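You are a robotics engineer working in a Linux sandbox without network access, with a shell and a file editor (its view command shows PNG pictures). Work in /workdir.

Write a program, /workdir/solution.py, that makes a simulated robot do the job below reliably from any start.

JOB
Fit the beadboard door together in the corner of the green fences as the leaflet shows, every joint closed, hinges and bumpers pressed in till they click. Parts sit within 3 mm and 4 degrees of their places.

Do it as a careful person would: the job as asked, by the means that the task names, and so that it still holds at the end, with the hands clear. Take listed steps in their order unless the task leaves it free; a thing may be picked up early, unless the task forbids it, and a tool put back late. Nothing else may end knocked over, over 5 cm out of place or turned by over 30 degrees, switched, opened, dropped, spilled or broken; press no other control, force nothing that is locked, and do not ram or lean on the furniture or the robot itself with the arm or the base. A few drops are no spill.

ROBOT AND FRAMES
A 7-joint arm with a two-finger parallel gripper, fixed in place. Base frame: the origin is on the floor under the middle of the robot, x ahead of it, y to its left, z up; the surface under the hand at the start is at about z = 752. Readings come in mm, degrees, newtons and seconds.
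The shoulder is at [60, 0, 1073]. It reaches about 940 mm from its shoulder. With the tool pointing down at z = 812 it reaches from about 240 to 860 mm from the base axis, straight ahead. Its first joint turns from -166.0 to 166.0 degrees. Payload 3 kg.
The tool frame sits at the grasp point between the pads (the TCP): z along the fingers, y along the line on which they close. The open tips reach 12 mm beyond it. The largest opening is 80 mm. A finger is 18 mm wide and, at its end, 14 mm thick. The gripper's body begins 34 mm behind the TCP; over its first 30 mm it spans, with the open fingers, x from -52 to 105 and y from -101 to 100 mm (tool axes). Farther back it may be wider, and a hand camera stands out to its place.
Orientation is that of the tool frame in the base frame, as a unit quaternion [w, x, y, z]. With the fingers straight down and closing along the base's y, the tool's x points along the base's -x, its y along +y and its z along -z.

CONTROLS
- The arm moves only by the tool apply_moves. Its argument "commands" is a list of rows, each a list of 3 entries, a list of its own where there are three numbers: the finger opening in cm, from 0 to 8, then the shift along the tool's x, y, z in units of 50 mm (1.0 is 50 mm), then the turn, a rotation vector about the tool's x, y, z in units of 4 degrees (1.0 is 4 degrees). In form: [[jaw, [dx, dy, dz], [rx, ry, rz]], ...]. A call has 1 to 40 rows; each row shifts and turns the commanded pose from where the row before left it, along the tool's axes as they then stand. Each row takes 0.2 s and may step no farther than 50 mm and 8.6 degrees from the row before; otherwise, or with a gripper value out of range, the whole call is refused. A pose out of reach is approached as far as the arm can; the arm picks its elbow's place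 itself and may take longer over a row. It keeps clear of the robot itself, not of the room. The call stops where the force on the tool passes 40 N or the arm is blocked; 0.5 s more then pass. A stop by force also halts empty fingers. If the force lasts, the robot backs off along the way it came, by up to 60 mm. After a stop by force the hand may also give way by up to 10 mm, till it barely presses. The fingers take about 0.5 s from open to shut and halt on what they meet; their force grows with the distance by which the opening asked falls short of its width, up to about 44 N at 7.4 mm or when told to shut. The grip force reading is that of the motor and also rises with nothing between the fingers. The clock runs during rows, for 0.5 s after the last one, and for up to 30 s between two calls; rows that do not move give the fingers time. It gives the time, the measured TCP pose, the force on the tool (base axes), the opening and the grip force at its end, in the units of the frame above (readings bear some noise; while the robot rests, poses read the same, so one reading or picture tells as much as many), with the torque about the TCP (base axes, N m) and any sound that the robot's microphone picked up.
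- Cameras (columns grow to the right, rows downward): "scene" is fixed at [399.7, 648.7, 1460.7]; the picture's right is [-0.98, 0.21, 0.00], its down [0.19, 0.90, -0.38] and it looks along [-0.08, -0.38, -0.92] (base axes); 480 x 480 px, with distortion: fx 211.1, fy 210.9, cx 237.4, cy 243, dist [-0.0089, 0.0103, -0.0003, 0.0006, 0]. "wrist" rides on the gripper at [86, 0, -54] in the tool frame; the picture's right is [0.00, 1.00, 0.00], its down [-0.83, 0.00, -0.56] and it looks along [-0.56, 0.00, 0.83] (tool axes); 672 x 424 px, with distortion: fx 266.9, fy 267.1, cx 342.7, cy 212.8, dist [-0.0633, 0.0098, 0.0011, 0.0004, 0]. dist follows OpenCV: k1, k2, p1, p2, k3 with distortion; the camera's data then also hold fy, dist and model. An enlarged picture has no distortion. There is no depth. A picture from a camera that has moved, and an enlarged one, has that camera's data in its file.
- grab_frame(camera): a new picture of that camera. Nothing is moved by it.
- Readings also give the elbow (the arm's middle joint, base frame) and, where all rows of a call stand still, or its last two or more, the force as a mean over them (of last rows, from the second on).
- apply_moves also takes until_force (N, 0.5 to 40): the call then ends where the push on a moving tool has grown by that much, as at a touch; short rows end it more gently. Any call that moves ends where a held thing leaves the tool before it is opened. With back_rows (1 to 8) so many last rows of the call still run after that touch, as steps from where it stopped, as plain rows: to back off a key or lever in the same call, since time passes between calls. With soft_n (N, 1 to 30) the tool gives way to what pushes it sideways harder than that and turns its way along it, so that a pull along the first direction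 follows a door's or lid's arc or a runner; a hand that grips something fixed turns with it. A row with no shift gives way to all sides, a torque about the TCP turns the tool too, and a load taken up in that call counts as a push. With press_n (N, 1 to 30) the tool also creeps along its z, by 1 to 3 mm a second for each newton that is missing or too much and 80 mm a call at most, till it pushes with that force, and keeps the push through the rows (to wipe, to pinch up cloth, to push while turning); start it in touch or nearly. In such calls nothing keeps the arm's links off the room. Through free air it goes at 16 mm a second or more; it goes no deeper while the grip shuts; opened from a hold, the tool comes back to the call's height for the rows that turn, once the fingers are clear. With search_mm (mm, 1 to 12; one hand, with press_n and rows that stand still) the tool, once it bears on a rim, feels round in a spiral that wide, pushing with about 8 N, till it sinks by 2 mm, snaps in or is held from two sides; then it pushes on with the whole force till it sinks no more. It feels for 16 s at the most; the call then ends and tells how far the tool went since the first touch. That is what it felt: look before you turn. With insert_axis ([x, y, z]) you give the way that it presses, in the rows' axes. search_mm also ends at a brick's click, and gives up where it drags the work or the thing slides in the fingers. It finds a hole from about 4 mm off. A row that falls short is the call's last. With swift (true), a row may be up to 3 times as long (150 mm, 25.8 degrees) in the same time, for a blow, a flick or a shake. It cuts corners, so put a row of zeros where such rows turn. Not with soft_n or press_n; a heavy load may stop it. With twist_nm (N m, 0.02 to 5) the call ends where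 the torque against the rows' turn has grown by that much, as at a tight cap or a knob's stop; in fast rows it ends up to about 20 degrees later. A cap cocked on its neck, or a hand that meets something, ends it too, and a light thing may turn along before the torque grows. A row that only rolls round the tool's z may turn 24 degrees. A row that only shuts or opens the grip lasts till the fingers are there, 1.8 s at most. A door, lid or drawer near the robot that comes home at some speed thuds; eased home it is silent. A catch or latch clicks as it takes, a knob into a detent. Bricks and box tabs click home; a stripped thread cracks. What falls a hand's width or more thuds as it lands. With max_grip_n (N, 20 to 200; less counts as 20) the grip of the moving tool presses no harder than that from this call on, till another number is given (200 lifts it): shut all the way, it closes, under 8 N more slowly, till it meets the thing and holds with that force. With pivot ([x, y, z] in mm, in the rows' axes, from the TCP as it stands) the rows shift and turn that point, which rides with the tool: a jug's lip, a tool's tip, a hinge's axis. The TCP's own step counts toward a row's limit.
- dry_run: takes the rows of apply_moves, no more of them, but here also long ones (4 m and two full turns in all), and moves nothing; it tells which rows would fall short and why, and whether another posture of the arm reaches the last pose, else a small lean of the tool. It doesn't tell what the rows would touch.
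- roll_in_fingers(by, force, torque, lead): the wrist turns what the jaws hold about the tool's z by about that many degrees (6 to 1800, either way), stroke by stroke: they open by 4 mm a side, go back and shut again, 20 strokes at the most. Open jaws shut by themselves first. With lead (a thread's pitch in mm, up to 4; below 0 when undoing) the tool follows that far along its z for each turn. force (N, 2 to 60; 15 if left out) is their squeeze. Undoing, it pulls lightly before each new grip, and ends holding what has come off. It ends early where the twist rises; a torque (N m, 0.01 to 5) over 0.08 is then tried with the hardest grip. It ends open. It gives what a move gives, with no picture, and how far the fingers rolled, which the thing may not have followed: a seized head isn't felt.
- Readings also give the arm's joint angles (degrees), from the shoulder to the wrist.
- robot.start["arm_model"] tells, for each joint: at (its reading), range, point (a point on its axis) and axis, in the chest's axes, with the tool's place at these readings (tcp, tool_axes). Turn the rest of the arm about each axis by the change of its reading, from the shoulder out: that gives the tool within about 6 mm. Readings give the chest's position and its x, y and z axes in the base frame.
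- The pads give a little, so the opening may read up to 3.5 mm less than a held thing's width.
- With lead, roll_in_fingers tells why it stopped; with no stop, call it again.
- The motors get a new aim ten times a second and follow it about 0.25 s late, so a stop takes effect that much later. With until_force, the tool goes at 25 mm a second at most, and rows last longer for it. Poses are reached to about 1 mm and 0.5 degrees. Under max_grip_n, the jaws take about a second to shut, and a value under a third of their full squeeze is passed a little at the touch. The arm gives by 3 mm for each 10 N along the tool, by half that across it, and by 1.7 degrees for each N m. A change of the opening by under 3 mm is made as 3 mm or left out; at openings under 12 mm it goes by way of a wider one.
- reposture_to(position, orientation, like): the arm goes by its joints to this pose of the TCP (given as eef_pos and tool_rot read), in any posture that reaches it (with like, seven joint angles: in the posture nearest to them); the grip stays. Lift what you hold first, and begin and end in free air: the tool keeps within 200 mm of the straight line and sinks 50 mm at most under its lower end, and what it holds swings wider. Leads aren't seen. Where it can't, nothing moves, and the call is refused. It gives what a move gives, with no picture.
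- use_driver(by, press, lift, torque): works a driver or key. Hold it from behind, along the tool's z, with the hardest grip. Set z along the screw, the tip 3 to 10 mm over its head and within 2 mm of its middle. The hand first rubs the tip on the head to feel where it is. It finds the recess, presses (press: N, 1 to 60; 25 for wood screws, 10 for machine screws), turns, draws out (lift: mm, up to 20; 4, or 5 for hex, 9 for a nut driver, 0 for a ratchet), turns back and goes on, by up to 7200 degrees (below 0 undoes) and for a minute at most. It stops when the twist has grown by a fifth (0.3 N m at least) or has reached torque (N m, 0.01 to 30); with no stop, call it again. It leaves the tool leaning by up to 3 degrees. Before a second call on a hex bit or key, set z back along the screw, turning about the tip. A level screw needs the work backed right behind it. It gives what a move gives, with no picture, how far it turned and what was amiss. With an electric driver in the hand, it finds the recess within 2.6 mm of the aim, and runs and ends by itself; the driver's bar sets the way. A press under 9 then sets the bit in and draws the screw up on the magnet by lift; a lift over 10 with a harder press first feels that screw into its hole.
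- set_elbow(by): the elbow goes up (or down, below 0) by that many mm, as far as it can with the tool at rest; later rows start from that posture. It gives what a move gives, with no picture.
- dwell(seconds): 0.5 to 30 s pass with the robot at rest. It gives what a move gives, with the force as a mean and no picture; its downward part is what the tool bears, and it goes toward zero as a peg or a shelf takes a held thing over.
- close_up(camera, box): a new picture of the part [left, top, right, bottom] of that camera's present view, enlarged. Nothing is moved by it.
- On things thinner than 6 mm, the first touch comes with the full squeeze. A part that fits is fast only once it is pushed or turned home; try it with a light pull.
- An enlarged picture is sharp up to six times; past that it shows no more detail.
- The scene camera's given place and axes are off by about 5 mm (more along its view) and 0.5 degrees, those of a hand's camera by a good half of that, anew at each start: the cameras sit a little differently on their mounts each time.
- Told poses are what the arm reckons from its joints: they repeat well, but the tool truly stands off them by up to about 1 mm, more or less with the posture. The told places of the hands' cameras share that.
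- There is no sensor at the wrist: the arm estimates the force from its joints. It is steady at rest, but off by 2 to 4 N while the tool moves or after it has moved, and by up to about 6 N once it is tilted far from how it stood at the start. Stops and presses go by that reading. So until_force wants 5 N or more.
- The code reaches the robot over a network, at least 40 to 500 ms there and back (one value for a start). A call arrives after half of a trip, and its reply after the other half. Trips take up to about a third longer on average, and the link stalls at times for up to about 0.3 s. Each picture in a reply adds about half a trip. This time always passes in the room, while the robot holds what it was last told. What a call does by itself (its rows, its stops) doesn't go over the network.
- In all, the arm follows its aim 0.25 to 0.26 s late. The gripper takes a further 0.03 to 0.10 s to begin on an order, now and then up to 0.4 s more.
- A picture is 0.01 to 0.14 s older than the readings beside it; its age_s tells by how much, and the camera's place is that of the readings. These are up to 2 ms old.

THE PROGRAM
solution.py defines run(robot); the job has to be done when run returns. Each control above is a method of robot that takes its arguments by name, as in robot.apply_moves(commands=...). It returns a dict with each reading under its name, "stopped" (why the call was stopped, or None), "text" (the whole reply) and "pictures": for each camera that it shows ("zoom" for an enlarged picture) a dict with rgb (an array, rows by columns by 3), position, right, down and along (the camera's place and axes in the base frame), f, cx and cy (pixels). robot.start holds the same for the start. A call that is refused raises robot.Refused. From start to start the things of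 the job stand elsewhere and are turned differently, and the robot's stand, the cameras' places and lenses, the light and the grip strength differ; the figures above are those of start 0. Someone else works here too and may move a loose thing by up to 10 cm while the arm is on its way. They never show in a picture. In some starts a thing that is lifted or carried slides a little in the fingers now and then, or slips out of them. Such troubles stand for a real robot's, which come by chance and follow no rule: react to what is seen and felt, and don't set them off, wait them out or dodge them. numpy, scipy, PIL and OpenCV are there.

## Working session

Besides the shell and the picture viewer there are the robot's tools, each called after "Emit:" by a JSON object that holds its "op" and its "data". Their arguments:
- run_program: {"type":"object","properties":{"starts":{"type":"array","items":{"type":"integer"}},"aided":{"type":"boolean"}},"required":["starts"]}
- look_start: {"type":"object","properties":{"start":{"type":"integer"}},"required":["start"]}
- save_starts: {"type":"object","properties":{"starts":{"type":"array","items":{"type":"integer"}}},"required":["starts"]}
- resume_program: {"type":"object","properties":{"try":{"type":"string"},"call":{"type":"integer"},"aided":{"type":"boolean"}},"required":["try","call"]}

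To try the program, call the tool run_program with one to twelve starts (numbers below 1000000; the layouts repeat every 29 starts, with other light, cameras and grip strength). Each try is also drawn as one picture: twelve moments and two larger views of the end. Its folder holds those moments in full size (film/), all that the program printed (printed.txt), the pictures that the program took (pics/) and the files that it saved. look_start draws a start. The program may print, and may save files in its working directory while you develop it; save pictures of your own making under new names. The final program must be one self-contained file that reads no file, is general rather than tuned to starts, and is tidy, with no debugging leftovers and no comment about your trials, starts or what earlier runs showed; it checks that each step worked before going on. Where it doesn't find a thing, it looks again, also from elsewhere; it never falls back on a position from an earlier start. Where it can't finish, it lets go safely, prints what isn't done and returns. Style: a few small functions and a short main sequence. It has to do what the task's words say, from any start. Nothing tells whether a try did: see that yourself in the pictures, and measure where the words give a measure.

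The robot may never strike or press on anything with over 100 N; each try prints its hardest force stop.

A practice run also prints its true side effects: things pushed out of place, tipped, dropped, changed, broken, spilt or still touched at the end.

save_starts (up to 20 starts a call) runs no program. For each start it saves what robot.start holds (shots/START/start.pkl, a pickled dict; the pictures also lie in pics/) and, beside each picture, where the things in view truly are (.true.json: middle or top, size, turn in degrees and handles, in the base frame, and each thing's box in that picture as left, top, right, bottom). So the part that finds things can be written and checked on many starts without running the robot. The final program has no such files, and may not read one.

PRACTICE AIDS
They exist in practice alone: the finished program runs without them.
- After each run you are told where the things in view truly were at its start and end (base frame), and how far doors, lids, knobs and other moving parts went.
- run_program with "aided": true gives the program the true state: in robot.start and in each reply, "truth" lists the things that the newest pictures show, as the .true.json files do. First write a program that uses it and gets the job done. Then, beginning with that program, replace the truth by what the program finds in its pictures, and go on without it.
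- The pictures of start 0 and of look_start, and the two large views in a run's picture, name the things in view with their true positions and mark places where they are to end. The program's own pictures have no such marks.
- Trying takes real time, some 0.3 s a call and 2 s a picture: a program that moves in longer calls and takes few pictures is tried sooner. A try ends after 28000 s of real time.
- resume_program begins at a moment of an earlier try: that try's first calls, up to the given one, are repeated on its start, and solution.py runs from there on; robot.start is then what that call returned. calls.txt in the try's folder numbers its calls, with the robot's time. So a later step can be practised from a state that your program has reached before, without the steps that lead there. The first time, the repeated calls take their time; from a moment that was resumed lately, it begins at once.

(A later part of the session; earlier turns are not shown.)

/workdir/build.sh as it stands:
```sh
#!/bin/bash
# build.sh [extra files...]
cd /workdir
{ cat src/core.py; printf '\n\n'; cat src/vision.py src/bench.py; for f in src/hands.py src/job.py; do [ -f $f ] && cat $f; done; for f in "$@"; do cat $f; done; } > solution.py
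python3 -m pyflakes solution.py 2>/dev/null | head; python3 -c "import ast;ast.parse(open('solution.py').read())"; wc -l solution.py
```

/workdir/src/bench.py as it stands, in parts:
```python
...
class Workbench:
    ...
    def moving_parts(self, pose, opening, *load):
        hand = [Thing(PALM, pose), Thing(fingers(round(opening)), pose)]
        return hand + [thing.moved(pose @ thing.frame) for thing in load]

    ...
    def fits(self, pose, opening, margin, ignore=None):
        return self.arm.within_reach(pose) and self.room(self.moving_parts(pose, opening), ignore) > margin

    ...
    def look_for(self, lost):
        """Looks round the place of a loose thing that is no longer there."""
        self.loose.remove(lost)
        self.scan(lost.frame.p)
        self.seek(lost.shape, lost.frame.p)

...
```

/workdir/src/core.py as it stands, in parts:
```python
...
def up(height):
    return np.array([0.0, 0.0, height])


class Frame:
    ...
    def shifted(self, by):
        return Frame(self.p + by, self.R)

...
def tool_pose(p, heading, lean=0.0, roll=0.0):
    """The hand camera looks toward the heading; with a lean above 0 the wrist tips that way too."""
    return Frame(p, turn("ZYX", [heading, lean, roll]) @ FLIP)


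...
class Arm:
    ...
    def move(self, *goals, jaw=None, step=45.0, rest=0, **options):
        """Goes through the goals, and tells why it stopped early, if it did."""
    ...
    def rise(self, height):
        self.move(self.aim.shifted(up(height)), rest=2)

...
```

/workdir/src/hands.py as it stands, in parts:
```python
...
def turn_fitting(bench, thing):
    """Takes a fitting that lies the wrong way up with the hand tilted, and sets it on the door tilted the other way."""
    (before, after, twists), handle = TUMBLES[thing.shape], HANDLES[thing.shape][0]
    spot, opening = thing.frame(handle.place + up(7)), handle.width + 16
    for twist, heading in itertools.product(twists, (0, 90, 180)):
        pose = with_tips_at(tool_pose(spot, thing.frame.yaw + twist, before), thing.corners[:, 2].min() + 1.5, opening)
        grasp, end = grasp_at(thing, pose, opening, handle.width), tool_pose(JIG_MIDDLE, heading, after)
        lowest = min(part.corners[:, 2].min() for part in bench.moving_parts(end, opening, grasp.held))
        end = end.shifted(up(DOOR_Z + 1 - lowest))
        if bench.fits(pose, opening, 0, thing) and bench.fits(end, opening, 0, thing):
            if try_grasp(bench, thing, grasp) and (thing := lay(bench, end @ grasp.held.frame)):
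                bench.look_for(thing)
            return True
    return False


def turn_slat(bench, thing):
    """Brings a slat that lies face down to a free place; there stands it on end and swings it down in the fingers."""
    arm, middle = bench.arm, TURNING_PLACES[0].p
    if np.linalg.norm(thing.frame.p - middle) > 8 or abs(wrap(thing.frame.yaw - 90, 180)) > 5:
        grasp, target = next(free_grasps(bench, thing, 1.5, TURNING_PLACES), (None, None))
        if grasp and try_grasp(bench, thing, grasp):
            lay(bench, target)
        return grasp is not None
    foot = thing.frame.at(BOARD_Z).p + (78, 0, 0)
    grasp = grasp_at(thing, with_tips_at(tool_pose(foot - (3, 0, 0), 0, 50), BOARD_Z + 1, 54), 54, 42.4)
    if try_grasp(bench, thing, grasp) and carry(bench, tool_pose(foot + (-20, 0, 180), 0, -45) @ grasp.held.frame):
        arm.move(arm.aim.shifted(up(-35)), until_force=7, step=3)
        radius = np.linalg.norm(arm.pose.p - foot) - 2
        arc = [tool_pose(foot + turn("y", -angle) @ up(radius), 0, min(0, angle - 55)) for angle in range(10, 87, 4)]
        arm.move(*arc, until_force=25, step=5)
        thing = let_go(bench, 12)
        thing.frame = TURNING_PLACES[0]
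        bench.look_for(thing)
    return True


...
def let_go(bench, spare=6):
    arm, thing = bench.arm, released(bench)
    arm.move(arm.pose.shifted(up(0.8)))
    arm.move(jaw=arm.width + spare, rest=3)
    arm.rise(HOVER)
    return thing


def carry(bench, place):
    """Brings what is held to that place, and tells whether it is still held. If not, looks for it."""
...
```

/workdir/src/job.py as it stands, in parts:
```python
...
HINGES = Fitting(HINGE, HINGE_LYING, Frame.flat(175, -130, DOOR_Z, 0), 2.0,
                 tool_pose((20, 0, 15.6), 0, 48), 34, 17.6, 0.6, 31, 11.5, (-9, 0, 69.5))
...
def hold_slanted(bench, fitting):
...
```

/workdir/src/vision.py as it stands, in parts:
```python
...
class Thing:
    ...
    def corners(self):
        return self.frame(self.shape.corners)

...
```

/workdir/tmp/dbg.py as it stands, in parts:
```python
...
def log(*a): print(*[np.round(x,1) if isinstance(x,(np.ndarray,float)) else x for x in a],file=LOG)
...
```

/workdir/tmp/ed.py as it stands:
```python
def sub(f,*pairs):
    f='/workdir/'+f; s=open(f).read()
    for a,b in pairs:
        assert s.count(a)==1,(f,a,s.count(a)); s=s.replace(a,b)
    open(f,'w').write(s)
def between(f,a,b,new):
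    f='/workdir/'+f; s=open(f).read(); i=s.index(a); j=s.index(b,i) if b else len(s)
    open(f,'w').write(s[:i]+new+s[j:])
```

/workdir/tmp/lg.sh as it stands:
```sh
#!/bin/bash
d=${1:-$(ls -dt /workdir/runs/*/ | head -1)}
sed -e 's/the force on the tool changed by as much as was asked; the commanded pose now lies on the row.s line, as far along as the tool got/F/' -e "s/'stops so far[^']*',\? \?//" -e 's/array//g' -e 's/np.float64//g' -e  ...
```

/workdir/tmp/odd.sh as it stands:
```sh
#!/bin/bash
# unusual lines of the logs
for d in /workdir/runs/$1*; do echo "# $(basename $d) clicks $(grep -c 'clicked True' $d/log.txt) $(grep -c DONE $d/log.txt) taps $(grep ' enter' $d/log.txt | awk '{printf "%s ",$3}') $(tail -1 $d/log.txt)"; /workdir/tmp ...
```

```bash
cd /workdir; head -16 runs/030_start9/log.txt | cut -c1-200; ls runs/030_start9/film
```

```text
  LOST slat (263.1 -189.5 16.2 y1.2 t20)
  scan [ 263. -190.   16.] ['closing stile 1.00 (385.8 -136.8 0.0 y-176.0)', 'bumper 0.95 (349.3 -303.1 0.0 y163.1)']
  SEEK slat [ 263. -190.   16.] ['0.88 (261.7 -189.4 24.7 y-178.8 t180) T(261.5 -190.7 17.6 y1 t180)'] cpu 3 n 333
== slat 4 n 333 t 501.5
  NOTE turn over (261.7 -189.4 24.7 y-178.8 t180)
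  there slat 0.96 (261.7 -189.4 24.7 y-178.8 t180) -> (261.8 -189.6 24.7 y-178.7 t180) T(261.5 -190.7 17.6 y1 t180)
  grip cost 3 [91.  0. -0.]
  let go (170.6 -263.2 24.6 y-90.2 t180) w 41.6
  there slat 0.94 (170.0 -263.0 24.7 y-90.0 t180) -> (171.2 -263.3 24.7 y-89.6 t180) T(170.1 -263.3 17.6 y90 t180)
  NOTE turn over (171.2 -263.3 24.7 y-89.6 t180)
  there slat 0.95 (171.2 -263.3 24.7 y-89.6 t180) -> (170.6 -262.8 24.7 y-90.0 t180) T(170.1 -263.3 17.6 y90 t180)
  grip cost 0 [-0. 50. -0.]
ARC None n 360 p [  93. -263.   24.] a [0. 0. 0.] F [0. 2. 2.] w 41.9 J [101.  37. -50. 144.  72.  29.  32.]
].frame.R[2, 2] < 0.5 and TURNERS[shape](bench, things[0]):
                                                                ~~~~~~~~~~~~~~^^^^^^^^^^^^^^^^^^
  File "solution.py", line 1429, in g
00_0s.png
01_26s.png
02_55s.png
03_87s.png
04_114s.png
05_143s.png
06_183s.png
07_232s.png
08_293s.png
09_387s.png
10_478s.png
11_566s.png
```

View /workdir/runs/030_start9/film.png

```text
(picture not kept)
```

```bash
cd /workdir; sed -i 's/for angle in range(10, 87, 4)/for angle in range(8, 85, 4)/' src/hands.py; grep -h "== hinge n" runs/027_start0/log.txt runs/027_start4/log.txt; cat > tmp/r.py <<'EOF'
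RESUME=('027_start0',NN)
_su2=set_up
def set_up(arm):
    b=_su2(arm)
    for k,(x,y,lean,roll,h) in enumerate([(170,-130,-66,0,0),(170,-130,-42,0,0),(170,-130,0,50,45),(170,-130,0,-50,45)]):
        log('#### scenario',k)
        hold_slanted(b,HINGES)
        pose=tool_pose((x,y,0),0,lean,roll)
        low=min(p.corners[:,2].min() for p in b.moving_parts(pose,40,b.held))
        pose=pose.shifted(up(33-low))
        log('carry',carry(b,pose.shifted(up(25))@b.held.frame)); arm.move(pose,until_force=7,step=4)
        t=let_go(b,30); b.look_for(t)
    hold_slanted(b,HINGES)
    raise KeyError('stop')
EOF
N=$(grep -h "== hinge n" runs/027_start0/log.txt | head -1 | awk '{print $4}'); sed -i "s/NN/$N/" tmp/r.py; ./build.sh tmp/dbg.py tmp/r.py
```

```text
== hinge n 363 t 551.9
== hinge n 405 t 621.2
== hinge n 356 t 523.8
== hinge n 398 t 585.4
1564 solution.py
```

Emit:
{"op": "resume_program", "data": {"try": "027_start0", "call": 363, "aided": true}}

```text
start 0: the program ran to its end; ended at 909 s after 200 calls; force stops 0; side effects: bead hinge1 is still touched; picture: runs/031_start0/film.png
truly, at the start (base frame, mm): hinge stile middle [286.0, 387.0, 749.0], turned -45.0 degrees; closing stile middle [625.0, 96.0, 749.0], turned 138.0 degrees; door rail middle [195.0, 455.0, 749.0], turned -44.0 degrees; door rail middle [659.0, -7.0, 749.0], turned 131.0 degrees; beadboard slat middle [175.0, 625.0, 746.0], turned -148.0 degrees; beadboard slat middle [725.0, -64.0, 746.0], turned -40.0 degrees; beadboard slat middle [332.0, 691.0, 746.0], turned 140.0 degrees; beadboard slat middle [-7.0, 600.0, 746.0], turned -44.0 degrees; press-in hinge middle [826.0, -149.0, 758.0], turned -141.0 degrees; press-in hinge middle [837.0, 89.0,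 758.0], turned -154.0 degrees; door bumper middle [795.0, -215.0, 746.0], turned 113.0 degrees; door leaflet middle [690.0, 557.0, 873.0], turned -56.0 degrees
truly, at the end (base frame, mm): hinge stile middle [397.0, 360.0, 761.0], turned -45.0 degrees; closing stile middle [557.0, 200.0, 761.0], turned 135.0 degrees; door rail middle [550.0, 353.0, 761.0], turned -135.0 degrees; door rail middle [405.0, 207.0, 761.0], turned 45.0 degrees; beadboard slat middle [492.0, 265.0, 765.0], turned -45.0 degrees; beadboard slat middle [462.0, 296.0, 765.0], turned -45.0 degrees; beadboard slat middle [432.0, 326.0, 765.0], turned 135.0 degrees; beadboard slat middle [522.0, 235.0, 765.0], turned -45.0 degrees; press-in hinge middle [505.0, 251.0, 789.0], turned -41.0 degrees; press-in hinge middle [837.0, 89.0, 758.0], turned -154.0 degrees; door leaflet middle [690.0, 557.0, 873.0], turned -56.0 degrees
 set_up(arm)
  File "solution.py", line 1564, in set_up
    raise KeyError('stop')
KeyError: 'stop'
```

```bash
cd /workdir; cat runs/031_start0/log.txt | cut -c1-170 | grep -v "grip cost 0 \[ *-*[01]\. *48" | head -70
```

```text
#### scenario 0
  there hinge 0.81 (689.6 -182.5 0.0 y-96.2) -> (690.6 -182.2 0.0 y-96.1) T(690.7 -187.5 17.8 y-96 t92)
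  grip cost 0 [84.  0.  0.]
  let go (175.2 -129.7 30.6 y0.2) w 17.6
  there hinge 0.84 (175.0 -130.0 31.0 y0.0) -> (174.7 -129.1 31.0 y-0.4) T(179.5 -129.9 48.8 y-0 t92)
  there hinge 0.78 (174.7 -129.1 31.0 y-0.4) -> (174.9 -129.0 31.0 y0.4) T(179.5 -129.9 48.8 y-0 t92)
carry True
  let go (192.2 -130.2 97.1 y179.3 t114) w 17.6
  LOST hinge (192.2 -130.2 97.1 y179.3 t114)
NOTE straighten [138. -26. -86. 119. -50.  82. -48.] [ 50.  -0.  -8. 122. -27.  68. -63.]
  scan [ 192. -130.   97.] []
  SEEK hinge [ 192. -130.   97.] ['0.60 (249.4 -140.8 31.9 y-11.4) T(254.4 -141.3 48.8 y79 t90)'] cpu 12 n 404
#### scenario 1
  NOT there hinge score 0.41 (251.1 -141.0 31.9 y-11.6) 0.48 was (249.4 -140.8 31.9 y-11.4) T(254.4 -141.3 48.8 y79 t90)
  scan [ 249. -141.   32.] []
  SEEK hinge [ 249. -141.   32.] ['0.65 (248.5 -148.8 32.1 y-9.1 t28) T(254.4 -141.3 48.8 y79 t90)'] cpu 12 n 418
  there hinge 0.69 (248.5 -148.8 32.1 y-9.1 t28) -> (248.3 -147.7 32.1 y-9.2 t28) T(254.4 -141.3 48.8 y79 t90)
  grip cost 30 [81. 28. -0.]
  let go (175.6 -130.3 30.8 y-12.0) w 11.3
  there hinge 0.88 (175.0 -130.0 31.0 y-12.0) -> (176.2 -131.7 31.0 y-12.6) T(180.9 -134.2 48.8 y-12 t92)
  there hinge 0.74 (176.2 -131.7 31.0 y-12.6) -> (175.9 -131.7 31.0 y-11.9) T(180.9 -134.2 48.8 y-12 t92)
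  grip cost 0 [-12.  48.   0.]
carry True
  let go (184.8 -129.8 70.4 y4.1 t90) w 17.6
  LOST hinge (184.8 -129.8 70.4 y4.1 t90)
  scan [ 185. -130.   70.] []
  SEEK hinge [ 185. -130.   70.] ['0.64 (181.9 -130.0 67.4 y-178.9 t92) T(165.3 -129.9 70.8 y180 t0)'] cpu 14 n 459
#### scenario 2
  there hinge 0.79 (181.9 -130.0 67.4 y-178.9 t92) -> (183.6 -129.3 67.4 y-178.0 t92) T(165.3 -129.9 70.8 y180 t0)
  grip cost 22 [ -1. -47.   0.]
  let go (174.5 -130.7 30.4 y0.1) w 17.6
  there hinge 0.77 (175.0 -130.0 31.0 y0.0) -> (175.4 -129.2 31.0 y0.7) T(180.2 -130.7 48.8 y-0 t92)
  there hinge 0.77 (175.4 -129.2 31.0 y0.7) -> (175.4 -129.5 31.0 y0.7) T(180.2 -130.7 48.8 y-0 t92)
carry True
  let go (168.0 -111.3 72.6 y-40.2 t65) w 17.6
  LOST hinge (168.0 -111.3 72.6 y-40.2 t65)
NOTE straighten [129.  23. -90. 121.  -4.  62. -81.] [ 62.   2. -16. 120. -27.  68. -64.]
  scan [ 168. -111.   73.] []
  SEEK hinge [ 168. -111.   73.] ['0.77 (203.2 -117.0 31.9 y-27.7) T(207.0 -119.4 48.8 y-28 t92)'] cpu 12 n 500
#### scenario 3
  there hinge 0.66 (203.2 -117.0 31.9 y-27.7) -> (204.4 -117.1 31.9 y-28.0) T(207.0 -119.4 48.8 y-28 t92)
  grip cost 0 [-28.   0.   0.]
  let go (175.5 -129.6 32.0 y-0.1) w 17.2
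  there hinge 0.73 (175.0 -130.0 31.0 y0.0) -> (176.1 -128.9 31.0 y0.6) T(180.9 -129.9 48.8 y-0 t92)
  there hinge 0.79 (176.1 -128.9 31.0 y0.6) -> (175.6 -128.8 31.0 y1.0) T(180.9 -129.9 48.8 y-0 t92)
carry True
  let go (168.3 -149.7 72.7 y40.3 t65) w 17.6
  LOST hinge (168.3 -149.7 72.7 y40.3 t65)
  scan [ 168. -150.   73.] []
  SEEK hinge [ 168. -150.   73.] ['0.65 (187.1 -144.4 35.4 y14.9 t33) T(194.3 -153.3 48.8 y-74 t90)'] cpu 13 n 540
  there hinge 0.82 (187.1 -144.4 35.4 y14.9 t33) -> (187.0 -143.9 35.4 y15.1 t33) T(194.3 -153.3 48.8 y-74 t90)
  grip cost 30 [106. -33.  -1.]
  let go (174.6 -129.7 31.5 y-0.1) w 11.3
  there hinge 0.70 (175.0 -130.0 31.0 y0.0) -> (176.0 -130.7 31.0 y-0.1) T(180.9 -131.4 48.8 y-0 t92)
  there hinge 0.78 (176.0 -130.7 31.0 y-0.1) -> (175.5 -130.8 31.0 y0.2) T(180.9 -131.4 48.8 y-0 t92)
Traceback (most recent call last):
  File "solution.py", line 1548, in run
    try: _run(Tap(robot))
         ~~~~^^^^^^^^^^^^
  File "solution.py", line 1373, in run
    bench = set_up(arm)
  File "solution.py", line 1564, in set_up
    raise KeyError('stop')
KeyError: 'stop'

cpu 78.9 MB 292
```

```bash
cd /workdir; cat > tmp/r.py <<'EOF'
RESUME=('027_start0',363)
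_su2=set_up
def set_up(arm):
    b=_su2(arm)
    for k in range(2):
        log('#### scenario',k)
        hold_slanted(b,HINGES)
        pose=tool_pose((190,-130,0),0,-44,0)
        low=min(p.corners[:,2].min() for p in b.moving_parts(pose,40,b.held))
        pose=pose.shifted(up(32-low))
        log('carry',carry(b,pose.shifted(up(25))@b.held.frame)); arm.move(pose,until_force=7,step=4)
        t=let_go(b,30); arm.rise(50)
        arm.move(tool_pose((250,-130,170),180,0),jaw=0); arm.move(tool_pose((250,-130,105),180,0)); arm.move(tool_pose((130,-130,105),180,0),step=8+6*k); arm.rise(60)
        b.look_for(t)
    hold_slanted(b,HINGES)
    raise KeyError('stop')
EOF
./build.sh tmp/dbg.py tmp/r.py
```

```text
1566 solution.py
```

Emit:
{"op": "resume_program", "data": {"try": "027_start0", "call": 363, "aided": true}}

```text
start 0: the program ran to its end; ended at 890 s after 182 calls; force stops 0; side effects: bead hinge1 is still touched; picture: runs/032_start0/film.png
truly, at the start (base frame, mm): hinge stile middle [286.0, 387.0, 749.0], turned -45.0 degrees; closing stile middle [625.0, 96.0, 749.0], turned 138.0 degrees; door rail middle [195.0, 455.0, 749.0], turned -44.0 degrees; door rail middle [659.0, -7.0, 749.0], turned 131.0 degrees; beadboard slat middle [175.0, 625.0, 746.0], turned -148.0 degrees; beadboard slat middle [725.0, -64.0, 746.0], turned -40.0 degrees; beadboard slat middle [332.0, 691.0, 746.0], turned 140.0 degrees; beadboard slat middle [-7.0, 600.0, 746.0], turned -44.0 degrees; press-in hinge middle [826.0, -149.0, 758.0], turned -141.0 degrees; press-in hinge middle [837.0, 89.0, 758.0], turned -154.0 degrees; door bumper middle [795.0, -215.0, 746.0], turned 113.0 degrees; door leaflet middle [690.0, 557.0, 873.0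], turned -56.0 degrees
truly, at the end (base frame, mm): hinge stile middle [397.0, 360.0, 761.0], turned -45.0 degrees; closing stile middle [557.0, 200.0, 761.0], turned 135.0 degrees; door rail middle [550.0, 353.0, 761.0], turned -135.0 degrees; door rail middle [405.0, 207.0, 761.0], turned 45.0 degrees; beadboard slat middle [492.0, 265.0, 765.0], turned -45.0 degrees; beadboard slat middle [462.0, 296.0, 765.0], turned -45.0 degrees; beadboard slat middle [432.0, 326.0, 765.0], turned 135.0 degrees; beadboard slat middle [523.0, 235.0, 765.0], turned -45.0 degrees; press-in hinge middle [505.0, 255.0, 789.0], turned -34.0 degrees; press-in hinge middle [837.0, 89.0, 758.0], turned -154.0 degrees; door leaflet middle [690.0, 557.0, 873.0], turned -56.0 degrees
 set_up(arm)
  File "solution.py", line 1566, in set_up
    raise KeyError('stop')
KeyError: 'stop'
```

```bash
cd /workdir; cat runs/032_start0/log.txt | cut -c1-170 | grep -v "grip cost 0 \[ *-*[01]\. *48" | head -60 | tail -n +6
```

```text
  there hinge 0.77 (174.3 -128.1 31.0 y-0.7) -> (174.9 -128.0 31.0 y0.2) T(180.2 -129.2 48.8 y-0 t92)
carry True
  let go (205.8 -130.8 69.2 y178.5 t92) w 17.6
  LOST hinge (205.8 -130.8 69.2 y178.5 t92)
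NOTE straighten [-29.   1.  70. 121. -28.  68. -62.] [ -8.   1.  49. 121. -28.  68. -63.]
  scan [ 206. -131.   69.] []
  SEEK hinge [ 206. -131.   69.] ['0.67 (119.8 -136.2 57.3 y176.7 t160) T(122.2 -136.3 40.8 y-3 t107)'] cpu 12 n 410
#### scenario 1
  NOTE turn over (119.8 -136.2 57.3 y176.7 t160)
  NOTE no turn
  NOTE no drag hinge (119.8 -136.2 57.3 y176.7 t160)
  LOST hinge (119.8 -136.2 57.3 y176.7 t160)
  scan [ 120. -136.   57.] []
  SEEK hinge [ 120. -136.   57.] ['0.69 (119.8 -135.1 57.5 y177.9 t160) T(122.2 -136.3 40.8 y-3 t107)'] cpu 14 n 421
  NOTE turn over (119.8 -135.1 57.5 y177.9 t160)
  there hinge 0.67 (119.8 -135.1 57.5 y177.9 t160) -> (120.2 -134.8 57.5 y177.7 t160) T(122.2 -136.3 40.8 y-3 t107)
  grip cost 0 [178.  35.   0.]
  let go (137.7 -132.8 78.8 y0.3 t120) w 17.6
  NOT there hinge score 0.37 (128.4 -133.2 80.9 y-2.3 t119) 0.48 was (137.8 -133.3 80.9 y-0.0 t119) T(134.2 -132.7 70.8 y-0 t0)
NOTE straighten [111.  -6. -61. 124. -32.  70. -59.] [ 28.  -3.  20. 125. -26.  67. -64.]
  scan [ 138. -133.   81.] []
  SEEK hinge [ 138. -133.   81.] ['0.71 (116.6 -132.4 68.2 y0.3 t92) T(134.2 -132.7 70.8 y-0 t0)'] cpu 13 n 448
  there hinge 0.79 (116.6 -132.4 68.2 y0.3 t92) -> (116.8 -131.1 68.2 y-2.4 t92) T(134.2 -132.7 70.8 y-0 t0)
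  grip cost 22 [178. -47.   0.]
  let go (175.5 -130.4 31.5 y-0.0) w 17.6
  there hinge 0.75 (175.0 -130.0 31.0 y0.0) -> (174.1 -129.2 31.0 y-0.0) T(178.8 -130.7 48.8 y-0 t92)
  there hinge 0.76 (174.1 -129.2 31.0 y-0.0) -> (173.6 -129.4 31.0 y0.0) T(178.8 -130.7 48.8 y-0 t92)
carry True
  let go (206.1 -129.7 68.3 y179.9 t92) w 17.6
  LOST hinge (206.1 -129.7 68.3 y179.9 t92)
NOTE straighten [-30.   1.  71. 121. -28.  68. -63.] [-15.   0.  56. 121. -28.  68. -63.]
  scan [ 206. -130.   68.] []
  SEEK hinge [ 206. -130.   68.] ['0.65 (117.2 -128.2 57.9 y-177.5 t160) T(119.4 -129.2 40.8 y2 t107)'] cpu 12 n 495
  NOTE turn over (117.2 -128.2 57.9 y-177.5 t160)
  there hinge 0.69 (117.2 -128.2 57.9 y-177.5 t160) -> (117.5 -127.8 57.9 y-177.8 t160) T(119.4 -129.2 40.8 y2 t107)
  grip cost 0 [-178.   35.    0.]
  let go (138.4 -132.4 78.7 y-0.2 t120) w 17.6
  NOT there hinge score 0.36 (129.3 -132.6 81.0 y-0.0 t120) 0.49 was (137.9 -133.0 81.0 y0.0 t120) T(135.6 -132.7 70.8 y-0 t0)
NOTE straighten [ 150.   13. -105.  126.  -15.   63.  -72.] [ 35.  -3.  13. 125. -27.  67. -63.]
  scan [ 138. -133.   81.] []
  SEEK hinge [ 138. -133.   81.] ['0.72 (117.8 -132.1 68.2 y-0.1 t92) T(135.6 -132.7 70.8 y-0 t0)'] cpu 13 n 522
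  there hinge 0.78 (117.8 -132.1 68.2 y-0.1 t92) -> (118.3 -131.2 68.2 y-1.6 t92) T(135.6 -132.7 70.8 y-0 t0)
  grip cost 22 [178. -47.   0.]
  let go (175.1 -129.3 31.7 y0.1) w 17.6
  there hinge 0.74 (175.0 -130.0 31.0 y0.0) -> (173.5 -128.5 31.0 y0.4) T(178.8 -129.2 48.8 y-0 t92)
  there hinge 0.77 (173.5 -128.5 31.0 y0.4) -> (173.5 -128.4 31.0 y0.5) T(178.8 -129.2 48.8 y-0 t92)
Traceback (most recent call last):
  File "solution.py", line 1548, in run
    try: _run(Tap(robot))
         ~~~~^^^^^^^^^^^^
  File "solution.py", line 1373, in run
    bench = set_up(arm)
  File "solution.py", line 1566, in set_up
    raise KeyError('stop')
KeyError: 'stop'
```

```bash
cd /workdir; cat > tmp/e1.py <<'EOF'
from ed import *
sub('src/hands.py',('min() + 1.5, opening)','min() + 2, opening)'),('if bench.fits(pose, opening, 0, thing) and','if bench.fits(pose, opening, -1, thing) and'))
EOF
cd tmp && python3 e1.py && cd .. ; ./build.sh tmp/dbg.py
```

```text
1550 solution.py
```

Emit:
{"op": "run_program", "data": {"starts": [11,12,16,17,18,19,20,21], "aided": true}}

```text
start 11: the program ran to its end; ended at 1173 s after 737 calls; force stops 0; side effects: none; picture: runs/033_start11/film.png
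truly, at the start (base frame, mm): hinge stile middle [536.0, 289.0, 749.0], turned -87.0 degrees; closing stile middle [799.0, -118.0, 749.0], turned 7.0 degrees; door rail middle [519.0, 372.0, 749.0], turned -90.0 degrees; door rail middle [505.0, -281.0, 749.0], turned 88.0 degrees; beadboard slat middle [556.0, 471.0, 746.0], turned 95.0 degrees; beadboard slat middle [524.0, -356.0, 746.0], turned -96.0 degrees; beadboard slat middle [812.0, 267.0, 746.0], turned 175.0 degrees; beadboard slat middle [429.0, 527.0, 746.0], turned 2.0 degrees; press-in hinge middle [459.0, -512.0, 758.0], turned -20.0 degrees; press-in hinge middle [631.0, -176.0, 758.0], turned -134.0 degrees; door bumper middle [748.0, -336.0, 746.0], turned -59.0 degrees; door bumper middle [678.0, -252.0, 746.0], turned 169.0 degrees
truly, at the end (base frame, mm): hinge stile middle [585.0, 173.0, 761.0], turned -90.0 degrees; closing stile middle [583.0, -52.0, 761.0], turned 90.0 degrees; door rail middle [688.0, 60.0, 761.0], turned -180.0 degrees; door rail middle [482.0, 60.0, 761.0], turned 0.0 degrees; beadboard slat middle [585.0, 125.0, 765.0], turned 90.0 degrees; beadboard slat middle [585.0, 40.0, 765.0], turned 90.0 degrees; beadboard slat middle [585.0, -4.0, 765.0], turned 90.0 degrees; beadboard slat middle [585.0, 82.0, 765.0], turned -90.0 degrees; press-in hinge middle [660.0, 178.0, 801.0], turned -90.0 degrees; press-in hinge middle [510.0, 178.0, 801.0], turned -90.0 degrees; door bumper middle [585.0, -57.0, 777.0], turned 179.0 degrees; door leaflet middle [969.0, -1.0, 873.0], turned -86.0 degrees; bumper holder middle [470.0, -428.0, 748.0], turned 0.0 degrees
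Stopped: the bumper does not click into its hole. Not done: bumper 1, bumper 2, closing the joints.

start 12: the program ran to its end; ended at 914 s after 617 calls; force stops 0; side effects: none; picture: runs/033_start12/film.png
truly, at the start (base frame, mm): hinge stile middle [208.0, 529.0, 749.0], turned -48.0 degrees; closing stile middle [529.0, 208.0, 749.0], turned 138.0 degrees; door rail middle [108.0, 620.0, 749.0], turned -46.0 degrees; door rail middle [766.0, 361.0, 749.0], turned 33.0 degrees; beadboard slat middle [14.0, 632.0, 746.0], turned 129.0 degrees; beadboard slat middle [811.0, 75.0, 746.0], turned -158.0 degrees; beadboard slat middle [366.0, 687.0, 746.0], turned 44.0 degrees; beadboard slat middle [62.0, 794.0, 746.0], turned 132.0 degrees; press-in hinge middle [592.0, 38.0, 758.0], turned -79.0 degrees; press-in hinge middle [682.0, 223.0, 758.0], turned -126.0 degrees; door bumper middle [679.0, 81.0, 746.0], turned 59.0 degrees; door bumper middle [659.0, 122.0, 746.0], turned 165.0 degrees
truly, at the end (base frame, mm): hinge stile middle [291.0, 465.0, 761.0], turned -45.0 degrees; closing stile middle [451.0, 306.0, 761.0], turned 135.0 degrees; door rail middle [299.0, 313.0, 761.0], turned 45.0 degrees; door rail middle [444.0, 459.0, 761.0], turned -135.0 degrees; beadboard slat middle [386.0, 371.0, 765.0], turned -45.0 degrees; beadboard slat middle [356.0, 401.0, 765.0], turned 135.0 degrees; beadboard slat middle [326.0, 431.0, 765.0], turned -45.0 degrees; beadboard slat middle [417.0, 341.0, 765.0], turned -45.0 degrees; press-in hinge middle [235.0, 415.0, 801.0], turned -45.0 degrees; press-in hinge middle [341.0, 521.0, 801.0], turned -44.0 degrees; door bumper middle [538.0, 377.0, 771.0], turned -120.0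 degrees; door bumper middle [380.0, 218.0, 771.0], turned -60.0 degrees; door leaflet middle [568.0, 737.0, 873.0], turned -50.0 degrees
The door is fitted together.

start 16: the program ran to its end; ended at 1046 s after 689 calls; force stops 0; side effects: none; picture: runs/033_start16/film.png
truly, at the start (base frame, mm): hinge stile middle [231.0, 576.0, 749.0], turned -46.0 degrees; closing stile middle [636.0, 300.0, 749.0], turned -45.0 degrees; door rail middle [129.0, 585.0, 749.0], turned -46.0 degrees; door rail middle [585.0, 132.0, 749.0], turned 133.0 degrees; beadboard slat middle [63.0, 636.0, 746.0], turned -47.0 degrees; beadboard slat middle [632.0, 63.0, 746.0], turned -41.0 degrees; beadboard slat middle [281.0, 812.0, 746.0], turned -75.0 degrees; beadboard slat middle [114.0, 783.0, 746.0], turned 49.0 degrees; press-in hinge middle [830.0, 49.0, 758.0], turned 52.0 degrees; press-in hinge middle [716.0, 224.0, 758.0], turned 162.0 degrees; door bumper middle [863.0, 188.0, 746.0], turned -88.0 degrees; door bumper middle [825.0, 140.0, 746.0], turned 76.0 degrees; bumper holder middle [670.0, -6.0, 748.0], turned 45.0 degrees
truly, at the end (base frame, mm): hinge stile middle [327.0, 501.0, 761.0], turned -45.0 degrees; closing stile middle [486.0, 341.0, 761.0], turned 135.0 degrees; door rail middle [479.0, 494.0, 761.0], turned -135.0 degrees; door rail middle [334.0, 349.0, 761.0], turned 45.0 degrees; beadboard slat middle [391.0, 437.0, 765.0], turned 135.0 degrees; beadboard slat middle [421.0, 407.0, 765.0], turned -45.0 degrees; beadboard slat middle [452.0, 376.0, 765.0], turned 135.0 degrees; beadboard slat middle [361.0, 467.0, 765.0], turned -45.0 degrees; press-in hinge middle [377.0, 557.0, 801.0], turned -45.0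 degrees; press-in hinge middle [270.0, 451.0, 801.0], turned -45.0 degrees; door bumper middle [574.0, 412.0, 771.0], turned -150.0 degrees; door bumper middle [415.0, 254.0, 771.0], turned 90.0 degrees; door leaflet middle [602.0, 702.0, 873.0], turned -47.0 degrees
The door is fitted together.

start 17: the program ran to its end; ended at 892 s after 560 calls; force stops 0; side effects: none; picture: runs/033_start17/film.png
truly, at the start (base frame, mm): hinge stile middle [250.0, 500.0, 749.0], turned -48.0 degrees; closing stile middle [642.0, 233.0, 749.0], turned 136.0 degrees; door rail middle [193.0, 582.0, 749.0], turned 135.0 degrees; door rail middle [679.0, 164.0, 749.0], turned 134.0 degrees; beadboard slat middle [105.0, 662.0, 746.0], turned 173.0 degrees; beadboard slat middle [703.0, 48.0, 746.0], turned -46.0 degrees; beadboard slat middle [335.0, 677.0, 746.0], turned -136.0 degrees; beadboard slat middle [-25.0, 706.0, 746.0], turned 142.0 degrees; press-in hinge middle [817.0, -44.0, 758.0], turned 140.0 degrees; press-in hinge middle [881.0, 187.0, 758.0], turned 140.0 degrees; door bumper middle [796.0, 51.0, 746.0], turned -106.0 degrees; door bumper middle [814.0, 215.0, 746.0], turned -147.0 degrees
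truly, at the end (base frame, mm): hinge stile middle [362.0, 466.0, 761.0], turned -45.0 degrees; closing stile middle [521.0, 306.0, 761.0], turned 135.0 degrees; door rail middle [515.0, 459.0, 761.0], turned -135.0 degrees; door rail middle [369.0, 313.0, 761.0], turned 45.0 degrees; beadboard slat middle [427.0, 401.0, 765.0], turned 135.0 degrees; beadboard slat middle [457.0, 371.0, 765.0], turned -45.0 degrees; beadboard slat middle [396.0, 431.0, 765.0], turned 135.0 degrees; beadboard slat middle [487.0, 341.0, 765.0], turned 135.0 degrees; press-in hinge middle [412.0, 522.0, 801.0], turned -45.0 degrees; press-in hinge middle [306.0, 416.0, 801.0], turned -45.0 degrees; door bumper middle [451.0, 218.0, 771.0], turned -32.0 degrees; door bumper middle [609.0, 377.0, 771.0], turned -119.0 degrees; door leaflet middle [632.0, 723.0, 873.0], turned -43.0 degrees
The door is fitted together.

start 18: the program ran to its end; ended at 1065 s after 695 calls; force stops 0; side effects: none; picture: runs/033_start18/film.png
truly, at the start (base frame, mm): hinge stile middle [292.0, 484.0, 749.0], turned -49.0 degrees; closing stile middle [633.0, 170.0, 749.0], turned 134.0 degrees; door rail middle [214.0, 542.0, 749.0], turned -52.0 degrees; door rail middle [649.0, 50.0, 749.0], turned 135.0 degrees; beadboard slat middle [130.0, 609.0, 746.0], turned -55.0 degrees; beadboard slat middle [698.0, -24.0, 746.0], turned -38.0 degrees; beadboard slat middle [449.0, 707.0, 746.0], turned 109.0 degrees; beadboard slat middle [135.0, 746.0, 746.0], turned -35.0 degrees; press-in hinge middle [865.0, 22.0, 758.0], turned 32.0 degrees; press-in hinge middle [828.0, 180.0, 758.0], turned -171.0 degrees; door bumper middle [513.0, 55.0, 746.0], turned 2.0 degrees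; door bumper middle [790.0, -127.0, 746.0], turned 42.0 degrees
truly, at the end (base frame, mm): hinge stile middle [397.0, 430.0, 761.0], turned -45.0 degrees; closing stile middle [557.0, 270.0, 761.0], turned 135.0 degrees; door rail middle [550.0, 423.0, 761.0], turned -135.0 degrees; door rail middle [405.0, 278.0, 761.0], turned 45.0 degrees; beadboard slat middle [432.0, 396.0, 765.0], turned 135.0 degrees; beadboard slat middle [492.0, 336.0, 765.0], turned -45.0 degrees; beadboard slat middle [523.0, 305.0, 765.0], turned -45.0 degrees; beadboard slat middle [462.0, 366.0, 765.0], turned -45.0 degrees; press-in hinge middle [341.0, 380.0, 801.0], turned -44.0 degrees; press-in hinge middle [447.0, 486.0, 801.0], turned -45.0 degrees; door bumper middle [560.0, 267.0, 777.0], turned 45.0 degrees; door leaflet middle [748.0, 582.0, 873.0], turned -53.0 degrees; bumper holder middle [741.0, -76.0, 748.0], turned 45.0 degrees
Stopped: the bumper does not click into its hole. Not done: bumper 1, bumper 2, closing the joints.

start 19: the program ran to its end; ended at 1010 s after 665 calls; force stops 0; side effects: none; picture: runs/033_start19/film.png
truly, at the start (base frame, mm): hinge stile middle [269.0, 387.0, 749.0], turned 142.0 degrees; closing stile middle [637.0, 92.0, 749.0], turned 134.0 degrees; door rail middle [220.0, 464.0, 749.0], turned -43.0 degrees; door rail middle [711.0, 38.0, 749.0], turned 141.0 degrees; beadboard slat middle [138.0, 560.0, 746.0], turned -71.0 degrees; beadboard slat middle [733.0, -57.0, 746.0], turned -48.0 degrees; beadboard slat middle [501.0, 627.0, 746.0], turned -135.0 degrees; beadboard slat middle [104.0, 695.0, 746.0], turned -34.0 degrees; press-in hinge middle [850.0, -60.0, 758.0], turned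 -157.0 degrees; press-in hinge middle [806.0, 256.0, 758.0], turned -48.0 degrees; door bumper middle [795.0, -163.0, 746.0], turned -164.0 degrees; door bumper middle [861.0, -188.0, 746.0], turned 154.0 degrees; bumper holder middle [741.0, -147.0, 748.0], turned 45.0 degrees
truly, at the end (base frame, mm): hinge stile middle [397.0, 360.0, 761.0], turned -45.0 degrees; closing stile middle [557.0, 200.0, 761.0], turned 135.0 degrees; door rail middle [550.0, 353.0, 761.0], turned -135.0 degrees; door rail middle [405.0, 207.0, 761.0], turned 45.0 degrees; beadboard slat middle [492.0, 265.0, 765.0], turned 135.0 degrees; beadboard slat middle [462.0, 295.0, 765.0], turned 135.0 degrees; beadboard slat middle [432.0, 326.0, 765.0], turned 135.0 degrees; beadboard slat middle [523.0, 235.0, 765.0], turned -45.0 degrees; press-in hinge middle [341.0, 310.0, 801.0], turned -45.0 degrees; press-in hinge middle [447.0, 416.0, 801.0], turned -46.0 degrees; door bumper middle [486.0, 112.0, 771.0], turned 150.0 degrees; door bumper middle [644.0, 271.0, 771.0], turned -120.0 degrees; door leaflet middle [824.0, 494.0, 873.0], turned -36.0 degrees
The door is fitted together.

start 20: the program ran to its end; ended at 917 s after 599 calls; force stops 0; side effects: none; picture: runs/033_start20/film.png
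truly, at the start (base frame, mm): hinge stile middle [245.0, 574.0, 749.0], turned -55.0 degrees; closing stile middle [561.0, 236.0, 749.0], turned 130.0 degrees; door rail middle [89.0, 559.0, 749.0], turned -44.0 degrees; door rail middle [584.0, 121.0, 749.0], turned 136.0 degrees; beadboard slat middle [40.0, 617.0, 746.0], turned -45.0 degrees; beadboard slat middle [614.0, 40.0, 746.0], turned -43.0 degrees; beadboard slat middle [161.0, 776.0, 746.0], turned -110.0 degrees; beadboard slat middle [-27.0, 742.0, 746.0], turned -136.0 degrees; press-in hinge middle [731.0, -58.0, 758.0], turned 97.0 degrees; press-in hinge middle [801.0, 122.0, 758.0], turned 84.0 degrees; door bumper middle [772.0, 347.0, 746.0], turned -89.0 degrees; door bumper middle [768.0, 20.0, 746.0], turned 9.0 degrees; bumper holder middle [635.0, -41.0, 748.0], turned 45.0 degrees
truly, at the end (base frame, mm): hinge stile middle [291.0, 466.0, 761.0], turned -45.0 degrees; closing stile middle [451.0, 306.0, 761.0], turned 135.0 degrees; door rail middle [444.0, 459.0, 761.0], turned -135.0 degrees; door rail middle [298.0, 313.0, 761.0], turned 45.0 degrees; beadboard slat middle [326.0, 432.0, 765.0], turned -45.0 degrees; beadboard slat middle [416.0, 341.0, 765.0], turned -45.0 degrees; beadboard slat middle [386.0, 371.0, 765.0], turned 135.0 degrees; beadboard slat middle [356.0, 402.0, 765.0], turned 135.0 degrees; press-in hinge middle [341.0, 522.0, 801.0], turned -45.0 degrees; press-in hinge middle [235.0, 416.0, 801.0], turned -46.0 degrees; door bumper middle [538.0, 377.0, 771.0], turned -151.0 degrees; door bumper middle [380.0, 218.0, 771.0], turned -30.0 degrees; door leaflet middle [564.0, 693.0, 873.0], turned -27.0 degrees
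The door is fitted together.

start 21: the program ran to its end; ended at 656 s after 530 calls; force stops 0; side effects: none; picture: runs/033_start21/film.png
truly, at the start (base frame, mm): hinge stile middle [240.0, 574.0, 749.0], turned -38.0 degrees; closing stile middle [621.0, 396.0, 749.0], turned 43.0 degrees; door rail middle [76.0, 564.0, 749.0], turned -40.0 degrees; door rail middle [558.0, 148.0, 749.0], turned 105.0 degrees; beadboard slat middle [40.0, 640.0, 746.0], turned -45.0 degrees; beadboard slat middle [639.0, 48.0, 746.0], turned -45.0 degrees; beadboard slat middle [181.0, 784.0, 746.0], turned -80.0 degrees; beadboard slat middle [-31.0, 725.0, 746.0], turned 106.0 degrees; press-in hinge middle [749.0, 28.0, 758.0], turned 165.0 degrees; press-in hinge middle [808.0, 170.0, 758.0], turned -127.0 degrees; door bumper middle [378.0, 109.0, 746.0], turned -11.0 degrees; door bumper middle [771.0, 370.0, 746.0], turned -86.0 degrees; bumper holder middle [635.0, -41.0, 748.0], turned 45.0 degrees
truly, at the end (base frame, mm): hinge stile middle [291.0, 465.0, 761.0], turned -45.0 degrees; closing stile middle [621.0, 396.0, 749.0], turned 43.0 degrees; door rail middle [76.0, 564.0, 749.0], turned -40.0 degrees; door rail middle [444.0, 458.0, 761.0], turned -135.0 degrees; beadboard slat middle [211.0, 495.0, 746.0], turned -44.0 degrees; beadboard slat middle [356.0, 401.0, 765.0], turned 135.0 degrees; beadboard slat middle [386.0, 371.0, 765.0], turned 135.0 degrees; beadboard slat middle [326.0, 432.0, 765.0], turned -45.0 degrees; press-in hinge middle [749.0, 28.0, 758.0], turned 165.0 degrees; press-in hinge middle [808.0, 170.0, 758.0], turned -127.0 degrees; door leaflet middle [608.0, 673.0, 873.0], turned -38.0 degrees
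Stopped: the slat could not be picked up. Not done: slat 4, second rail, closing stile, hinge 1, hinge 2, bumper 1, bumper 2, closing the joints.
```

```bash
cd /workdir; tmp/odd.sh 033 165 22 | sed -E 's/ F \[.*//; s/^ LOST.*//; s/stopped in row//; s/the held thing left the tool; t?h?/DROP/' | grep -v '^$'
```

```text
# 033_start11 clicks 2 0 taps 0 0  cpu 49.9 MB 311
== hinge stile n 78 t 99.1
!!STOP  5: DROP n 87 p [ -21. -159. 62.] a [91. -0. 0.]
 SEEK hinge stile [ -21. -159. 39.] ['1.00 (-61.8 -170.9 0.0 y2.1) T(-61.5 -169.7 8.4 y2 t0)'] cpu 2 n 101
 drag hinge stile (-61.8 -170.9 0.0 y2.1) [-152. 0. 0.] [-16. -26. 0.]
== bumper n 461 t 733.7
 sits False 0.95 [-3.4 -1.1 -0.2] [ 3.8 -3.7 -0.6] w 11.6
!!STOP  17: DROP n 495 p [ 271. -176. 69.] a [74. 25. 0.]
 SEEK bumper [ 272. -174. 53.] ['0.90 (267.7 -163.6 35.8 y-39.6 t90) T(272.5 -166.8 38.4 y73 t180)'] cpu 3 n 508
 NOTE turn over (267.7 -163.6 35.8 y-39.6 t90)
 NOT there bumper score 0.63 (140.5 -129.5 48.7 y178.0 t133) 0.95 was (136.8 -128.1 48.7 y-180.0 t133) T(143.6 -133.7 36.4 y89 t90)
 SEEK bumper [ 137. -128. 49.] ['0.94 (140.0 -135.0 31.0 y178.2) T(143.6 -133.7 36.4 y89 t90)'] cpu 3 n 540
 sits False 0.92 [-5.7 -0.9 -0.5] [ 1. -3. -1.] w 11.3
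 sits False 0.93 [-4.3 -0.9 -0. ] [ 1.2 -3.2 -0.9] w 11.3
 sits False 0.92 [-5.3 -1. -0.1] [ 0. -3. -0.8] w 11.3
 sits False 0.92 [-4.6 -1. -0.4] [-0.7 -3.2 -1.3] w 11.3
 sits False 0.91 [-4.1 -1.1 -0.6] [-0.1 -3.4 -1.2] w 11.3
Trouble def fit_fitting(*a): _ff(*a)
 raise Trouble(f"the {fitting.shape.name} does not click into its hole")
<run_path>.Trouble: the bumper does not click into its hole
# 033_start12 clicks 4 1 taps 1 1 1 1  cpu 37.2 MB 288
== first rail n 110 t 141.1
!!STOP  9: DROP n 119 p [345. 80. 63.] a [113. -0. 0.]
 SEEK rail [345. 80. 40.] ['1.00 (371.2 94.2 0.0 y34.4) T(370.1 96.7 7.8 y34 t0)'] cpu 1 n 132
== closing stile n 324 t 487.3
 NOT there closing stile score 0.98 (377.6 -151.6 0.0 y-176.8) 0.97 was (377.0 -142.9 0.0 y-176.8) T(376.0 -141.6 7.8 y-177 t0)
 SEEK closing stile [ 377. -143. 0.] ['1.00 (376.9 -143.1 0.0 y-176.8) T(376.0 -141.6 7.8 y-177 t0)'] cpu 1 n 341
== bumper n 470 t 698.5
 measured False hinge stile 0.51 (27.0 -129.8 12.0 y-0.0) T(26.0 -129.6 19.8 y0 t0)
 measured False rail 0.38 (141.2 -26.0 12.0 y-89.9) T(138.7 -25.9 19.8 y-90 t0)
 measured False rail 0.41 (142.3 -232.0 12.0 y90.1) T(139.5 -230.9 19.8 y90 t0)
 measured False closing stile 0.60 (253.2 -129.2 12.0 y-179.7) T(251.5 -127.9 19.8 y-180 t0)
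# 033_start16 clicks 4 1 taps 0 0 0 0  cpu 41.0 MB 296
== slat 2 n 175 t 246.1
 NOT there slat score 0.00 (-250.4 -226.4 0.0 y-4.4) 0.00 was (-254.8 -221.9 0.0 y-2.2) T(-168.8 -231.2 5.8 y24 t0)
 SEEK slat [-255. -222. 0.] ['0.98 (-169.7 -230.7 0.0 y23.6) T(-168.8 -231.2 5.8 y24 t0)'] cpu 2 n 190
== bumper n 442 t 676.8
 sits False 0.98 [-4.7 0.5 -0.9] [-0.6 -3.3 -0.3] w 11.5
 sits False 0.97 [-4.5 0.1 -0.1] [-0.8 -3.2 -0.6] w 11.5
 sits False 0.95 [-4.2 0.1 0.5] [-0.2 -2.8 -0.3] w 11.8
!!STOP  22: DROP n 559 p [ 270. -152. 70.] a [36. 44. -0.]
 SEEK bumper [ 268. -154. 54.] ['0.89 (286.0 -149.9 12.0 y-179.7) T(290.1 -149.7 17.8 y91 t90)'] cpu 3 n 570
# 033_start17 clicks 4 1 taps 0 0 1 0  cpu 29.8 MB 288
== slat 4 n 239 t 370.8
 drag slat (-415.9 -233.8 0.0 y7.2) [142. -20. 0.] [29. -9. 0.]
NOTE straighten [ 41. 13. 56. 120. -23. 27. -164.] [ 93. 7. 4. 121. -1. 25. -179.]
# 033_start18 clicks 2 0 taps 2 0  cpu 37.4 MB 288
== hinge stile n 80 t 95.2
 NOT there hinge stile score 0.03 (-87.4 -174.0 0.0 y-1.7) 0.04 was (-85.3 -167.4 0.0 y-4.3) T(-94.4 -106.6 8.1 y-5 t0)
 SEEK hinge stile [ -85. -167. 0.] ['1.00 (-96.4 -107.5 0.0 y-4.6) T(-94.4 -106.6 8.1 y-5 t0)'] cpu 2 n 97
== bumper n 450 t 688.3
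 sits False 0.94 [-4.8 -0.1 -0.1] [-0.8 -3.2 -0.4] w 11.5
 sits False 0.96 [-4.7 0. 0. ] [-0.8 -3.7 -0.5] w 11.5
 sits False 0.96 [-5.1 0.1 0. ] [-0.7 -3.4 -0.6] w 11.5
 sits False 0.94 [-4.9 -0.1 -0.5] [-0.5 -3.9 -0.8] w 11.5
 sits False 0.96 [-5.9 -0.4 -0.2] [-0.8 -3.6 -0.7] w 11.5
 sits False 0.95 [-5.2 0.3 0.2] [-0.8 -3.4 -0.5] w 11.5
Trouble def fit_fitting(*a): _ff(*a)
 raise Trouble(f"the {fitting.shape.name} does not click into its hole")
<run_path>.Trouble: the bumper does not click into its hole
# 033_start19 clicks 4 1 taps 0 5 1 1  cpu 51.4 MB 303
== slat 4 n 240 t 361.4
 drag slat (-417.3 -100.2 0.0 y11.4) [-49. 35. 0.] [ 20. -23. 0.]
NOTE straighten [ 16. 16. 72. 123. -30. 28. -159.] [ 57. 6. 30. 125. -6. 24. -176.]
== hinge n 349 t 542.1
!!STOP  8: DROP n 364 p [295. -19. 63.] a [-2. -0. 0.]
 SEEK hinge [283. -19. 48.] ['0.82 (342.4 46.3 0.0 y-26.3) T(345.1 44.7 18.8 y-26 t92)'] cpu 12 n 377
== hinge n 417 t 651.2
 sits False 0.80 [-3.4 -0.1 -0.5] [-0.2 3.2 0.3] w 17.7
== bumper n 519 t 803.1
!!STOP  15: DROP n 534 p [ 322. -143. 68.] a [ 9. -0. -0.]
 SEEK bumper [ 322. -143. 54.] ['0.96 (385.7 -139.2 0.0 y161.7) T(387.9 -139.1 6.8 y-108 t90)'] cpu 3 n 546
# 033_start20 clicks 4 1 taps 4 0 0 0  cpu 36.6 MB 308
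== slat 3 n 205 t 308.1
!!STOP  7: DROP n 214 p [-166. -41. 70.] a [176. -0. 0.]
 SEEK slat [-166. -41. 55.] ['0.98 (-219.3 -22.5 0.0 y91.3) T(-220.0 -22.3 5.1 y-89 t0)'] cpu 2 n 226
!!STOP  8: DROP n 235 p [-70. -69. 70.] a [147. -0. 0.]
 SEEK slat [-70. -69. 55.] ['0.98 (-120.3 -56.2 0.0 y70.2) T(-121.0 -56.2 5.1 y-110 t0)'] cpu 2 n 248
# 033_start21 clicks 0 0 taps  cpu 116.5 MB 316
== slat 1 n 138 t 187.8
!!STOP  12: DROP n 147 p [ -9. -160. 58.] a [90. -0. 0.]
 SEEK slat [ -9. -160. 43.] ['0.98 (-50.4 -166.3 0.0 y1.2) T(-51.0 -167.1 4.9 y1 t0)'] cpu 2 n 160
== slat 4 n 256 t 377.0
 drag slat (-50.4 -166.3 0.0 y1.2) [-152. 0. 0.] [-24. -18. 0.]
 NOT there slat score 0.54 (-49.8 -166.2 0.0 y1.3) 0.82 was (-50.4 -166.3 0.0 y1.2) T(-51.0 -167.1 4.9 y1 t0)
 SEEK slat [ -50. -166. 0.] ['0.98 (-50.5 -166.4 0.0 y1.2) T(-51.0 -167.1 4.9 y1 t0)'] cpu 2 n 272
 drag slat (-50.5 -166.4 0.0 y1.2) [-152. 0. 0.] [-24. -18. 0.]
 NOT there slat score 0.55 (-50.0 -166.3 0.0 y1.3) 0.81 was (-50.5 -166.4 0.0 y1.2) T(-51.0 -167.1 4.9 y1 t0)
 SEEK slat [ -50. -166. 0.] ['0.97 (-50.5 -166.4 0.0 y1.2) T(-51.0 -167.1 4.9 y1 t0)'] cpu 2 n 289
 drag slat (-50.5 -166.4 0.0 y1.2) [-152. 0. 0.] [-24. -18. 0.]
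 NOT there slat score 0.55 (-50.0 -166.2 0.0 y1.3) 0.82 was (-50.5 -166.4 0.0 y1.2) T(-51.0 -167.1 4.9 y1 t0)
 SEEK slat [ -51. -166. 0.] ['0.96 (-50.5 -166.1 0.0 y1.2) T(-51.0 -167.1 4.9 y1 t0)'] cpu 2 n 305
 drag slat (-50.5 -166.1 0.0 y1.2) [-152. 0. 0.] [-24. -18. 0.]
 NOT there slat score 0.55 (-49.9 -166.3 0.0 y1.3) 0.81 was (-50.5 -166.1 0.0 y1.2) T(-51.0 -167.1 4.9 y1 t0)
 SEEK slat [ -51. -166. 0.] ['0.97 (-50.6 -166.4 0.0 y1.2) T(-51.0 -167.1 4.9 y1 t0)'] cpu 2 n 322
 drag slat (-50.6 -166.4 0.0 y1.2) [-152. 0. 0.] [-24. -18. 0.]
 NOT there slat score 0.64 (-58.3 -166.4 0.0 y0.2) 0.82 was (-50.6 -166.4 0.0 y1.2) T(-51.0 -167.1 4.9 y1 t0)
 SEEK slat [ -51. -166. 0.] ['0.98 (-50.3 -166.4 0.0 y1.2) T(-51.0 -167.1 4.9 y1 t0)'] cpu 2 n 340
 drag slat (-50.3 -166.4 0.0 y1.2) [-152. 0. 0.] [-24. -18. 0.]
 NOT there slat score 0.56 (-49.8 -166.4 0.0 y1.3) 0.82 was (-50.3 -166.4 0.0 y1.2) T(-51.0 -167.1 4.9 y1 t0)
```

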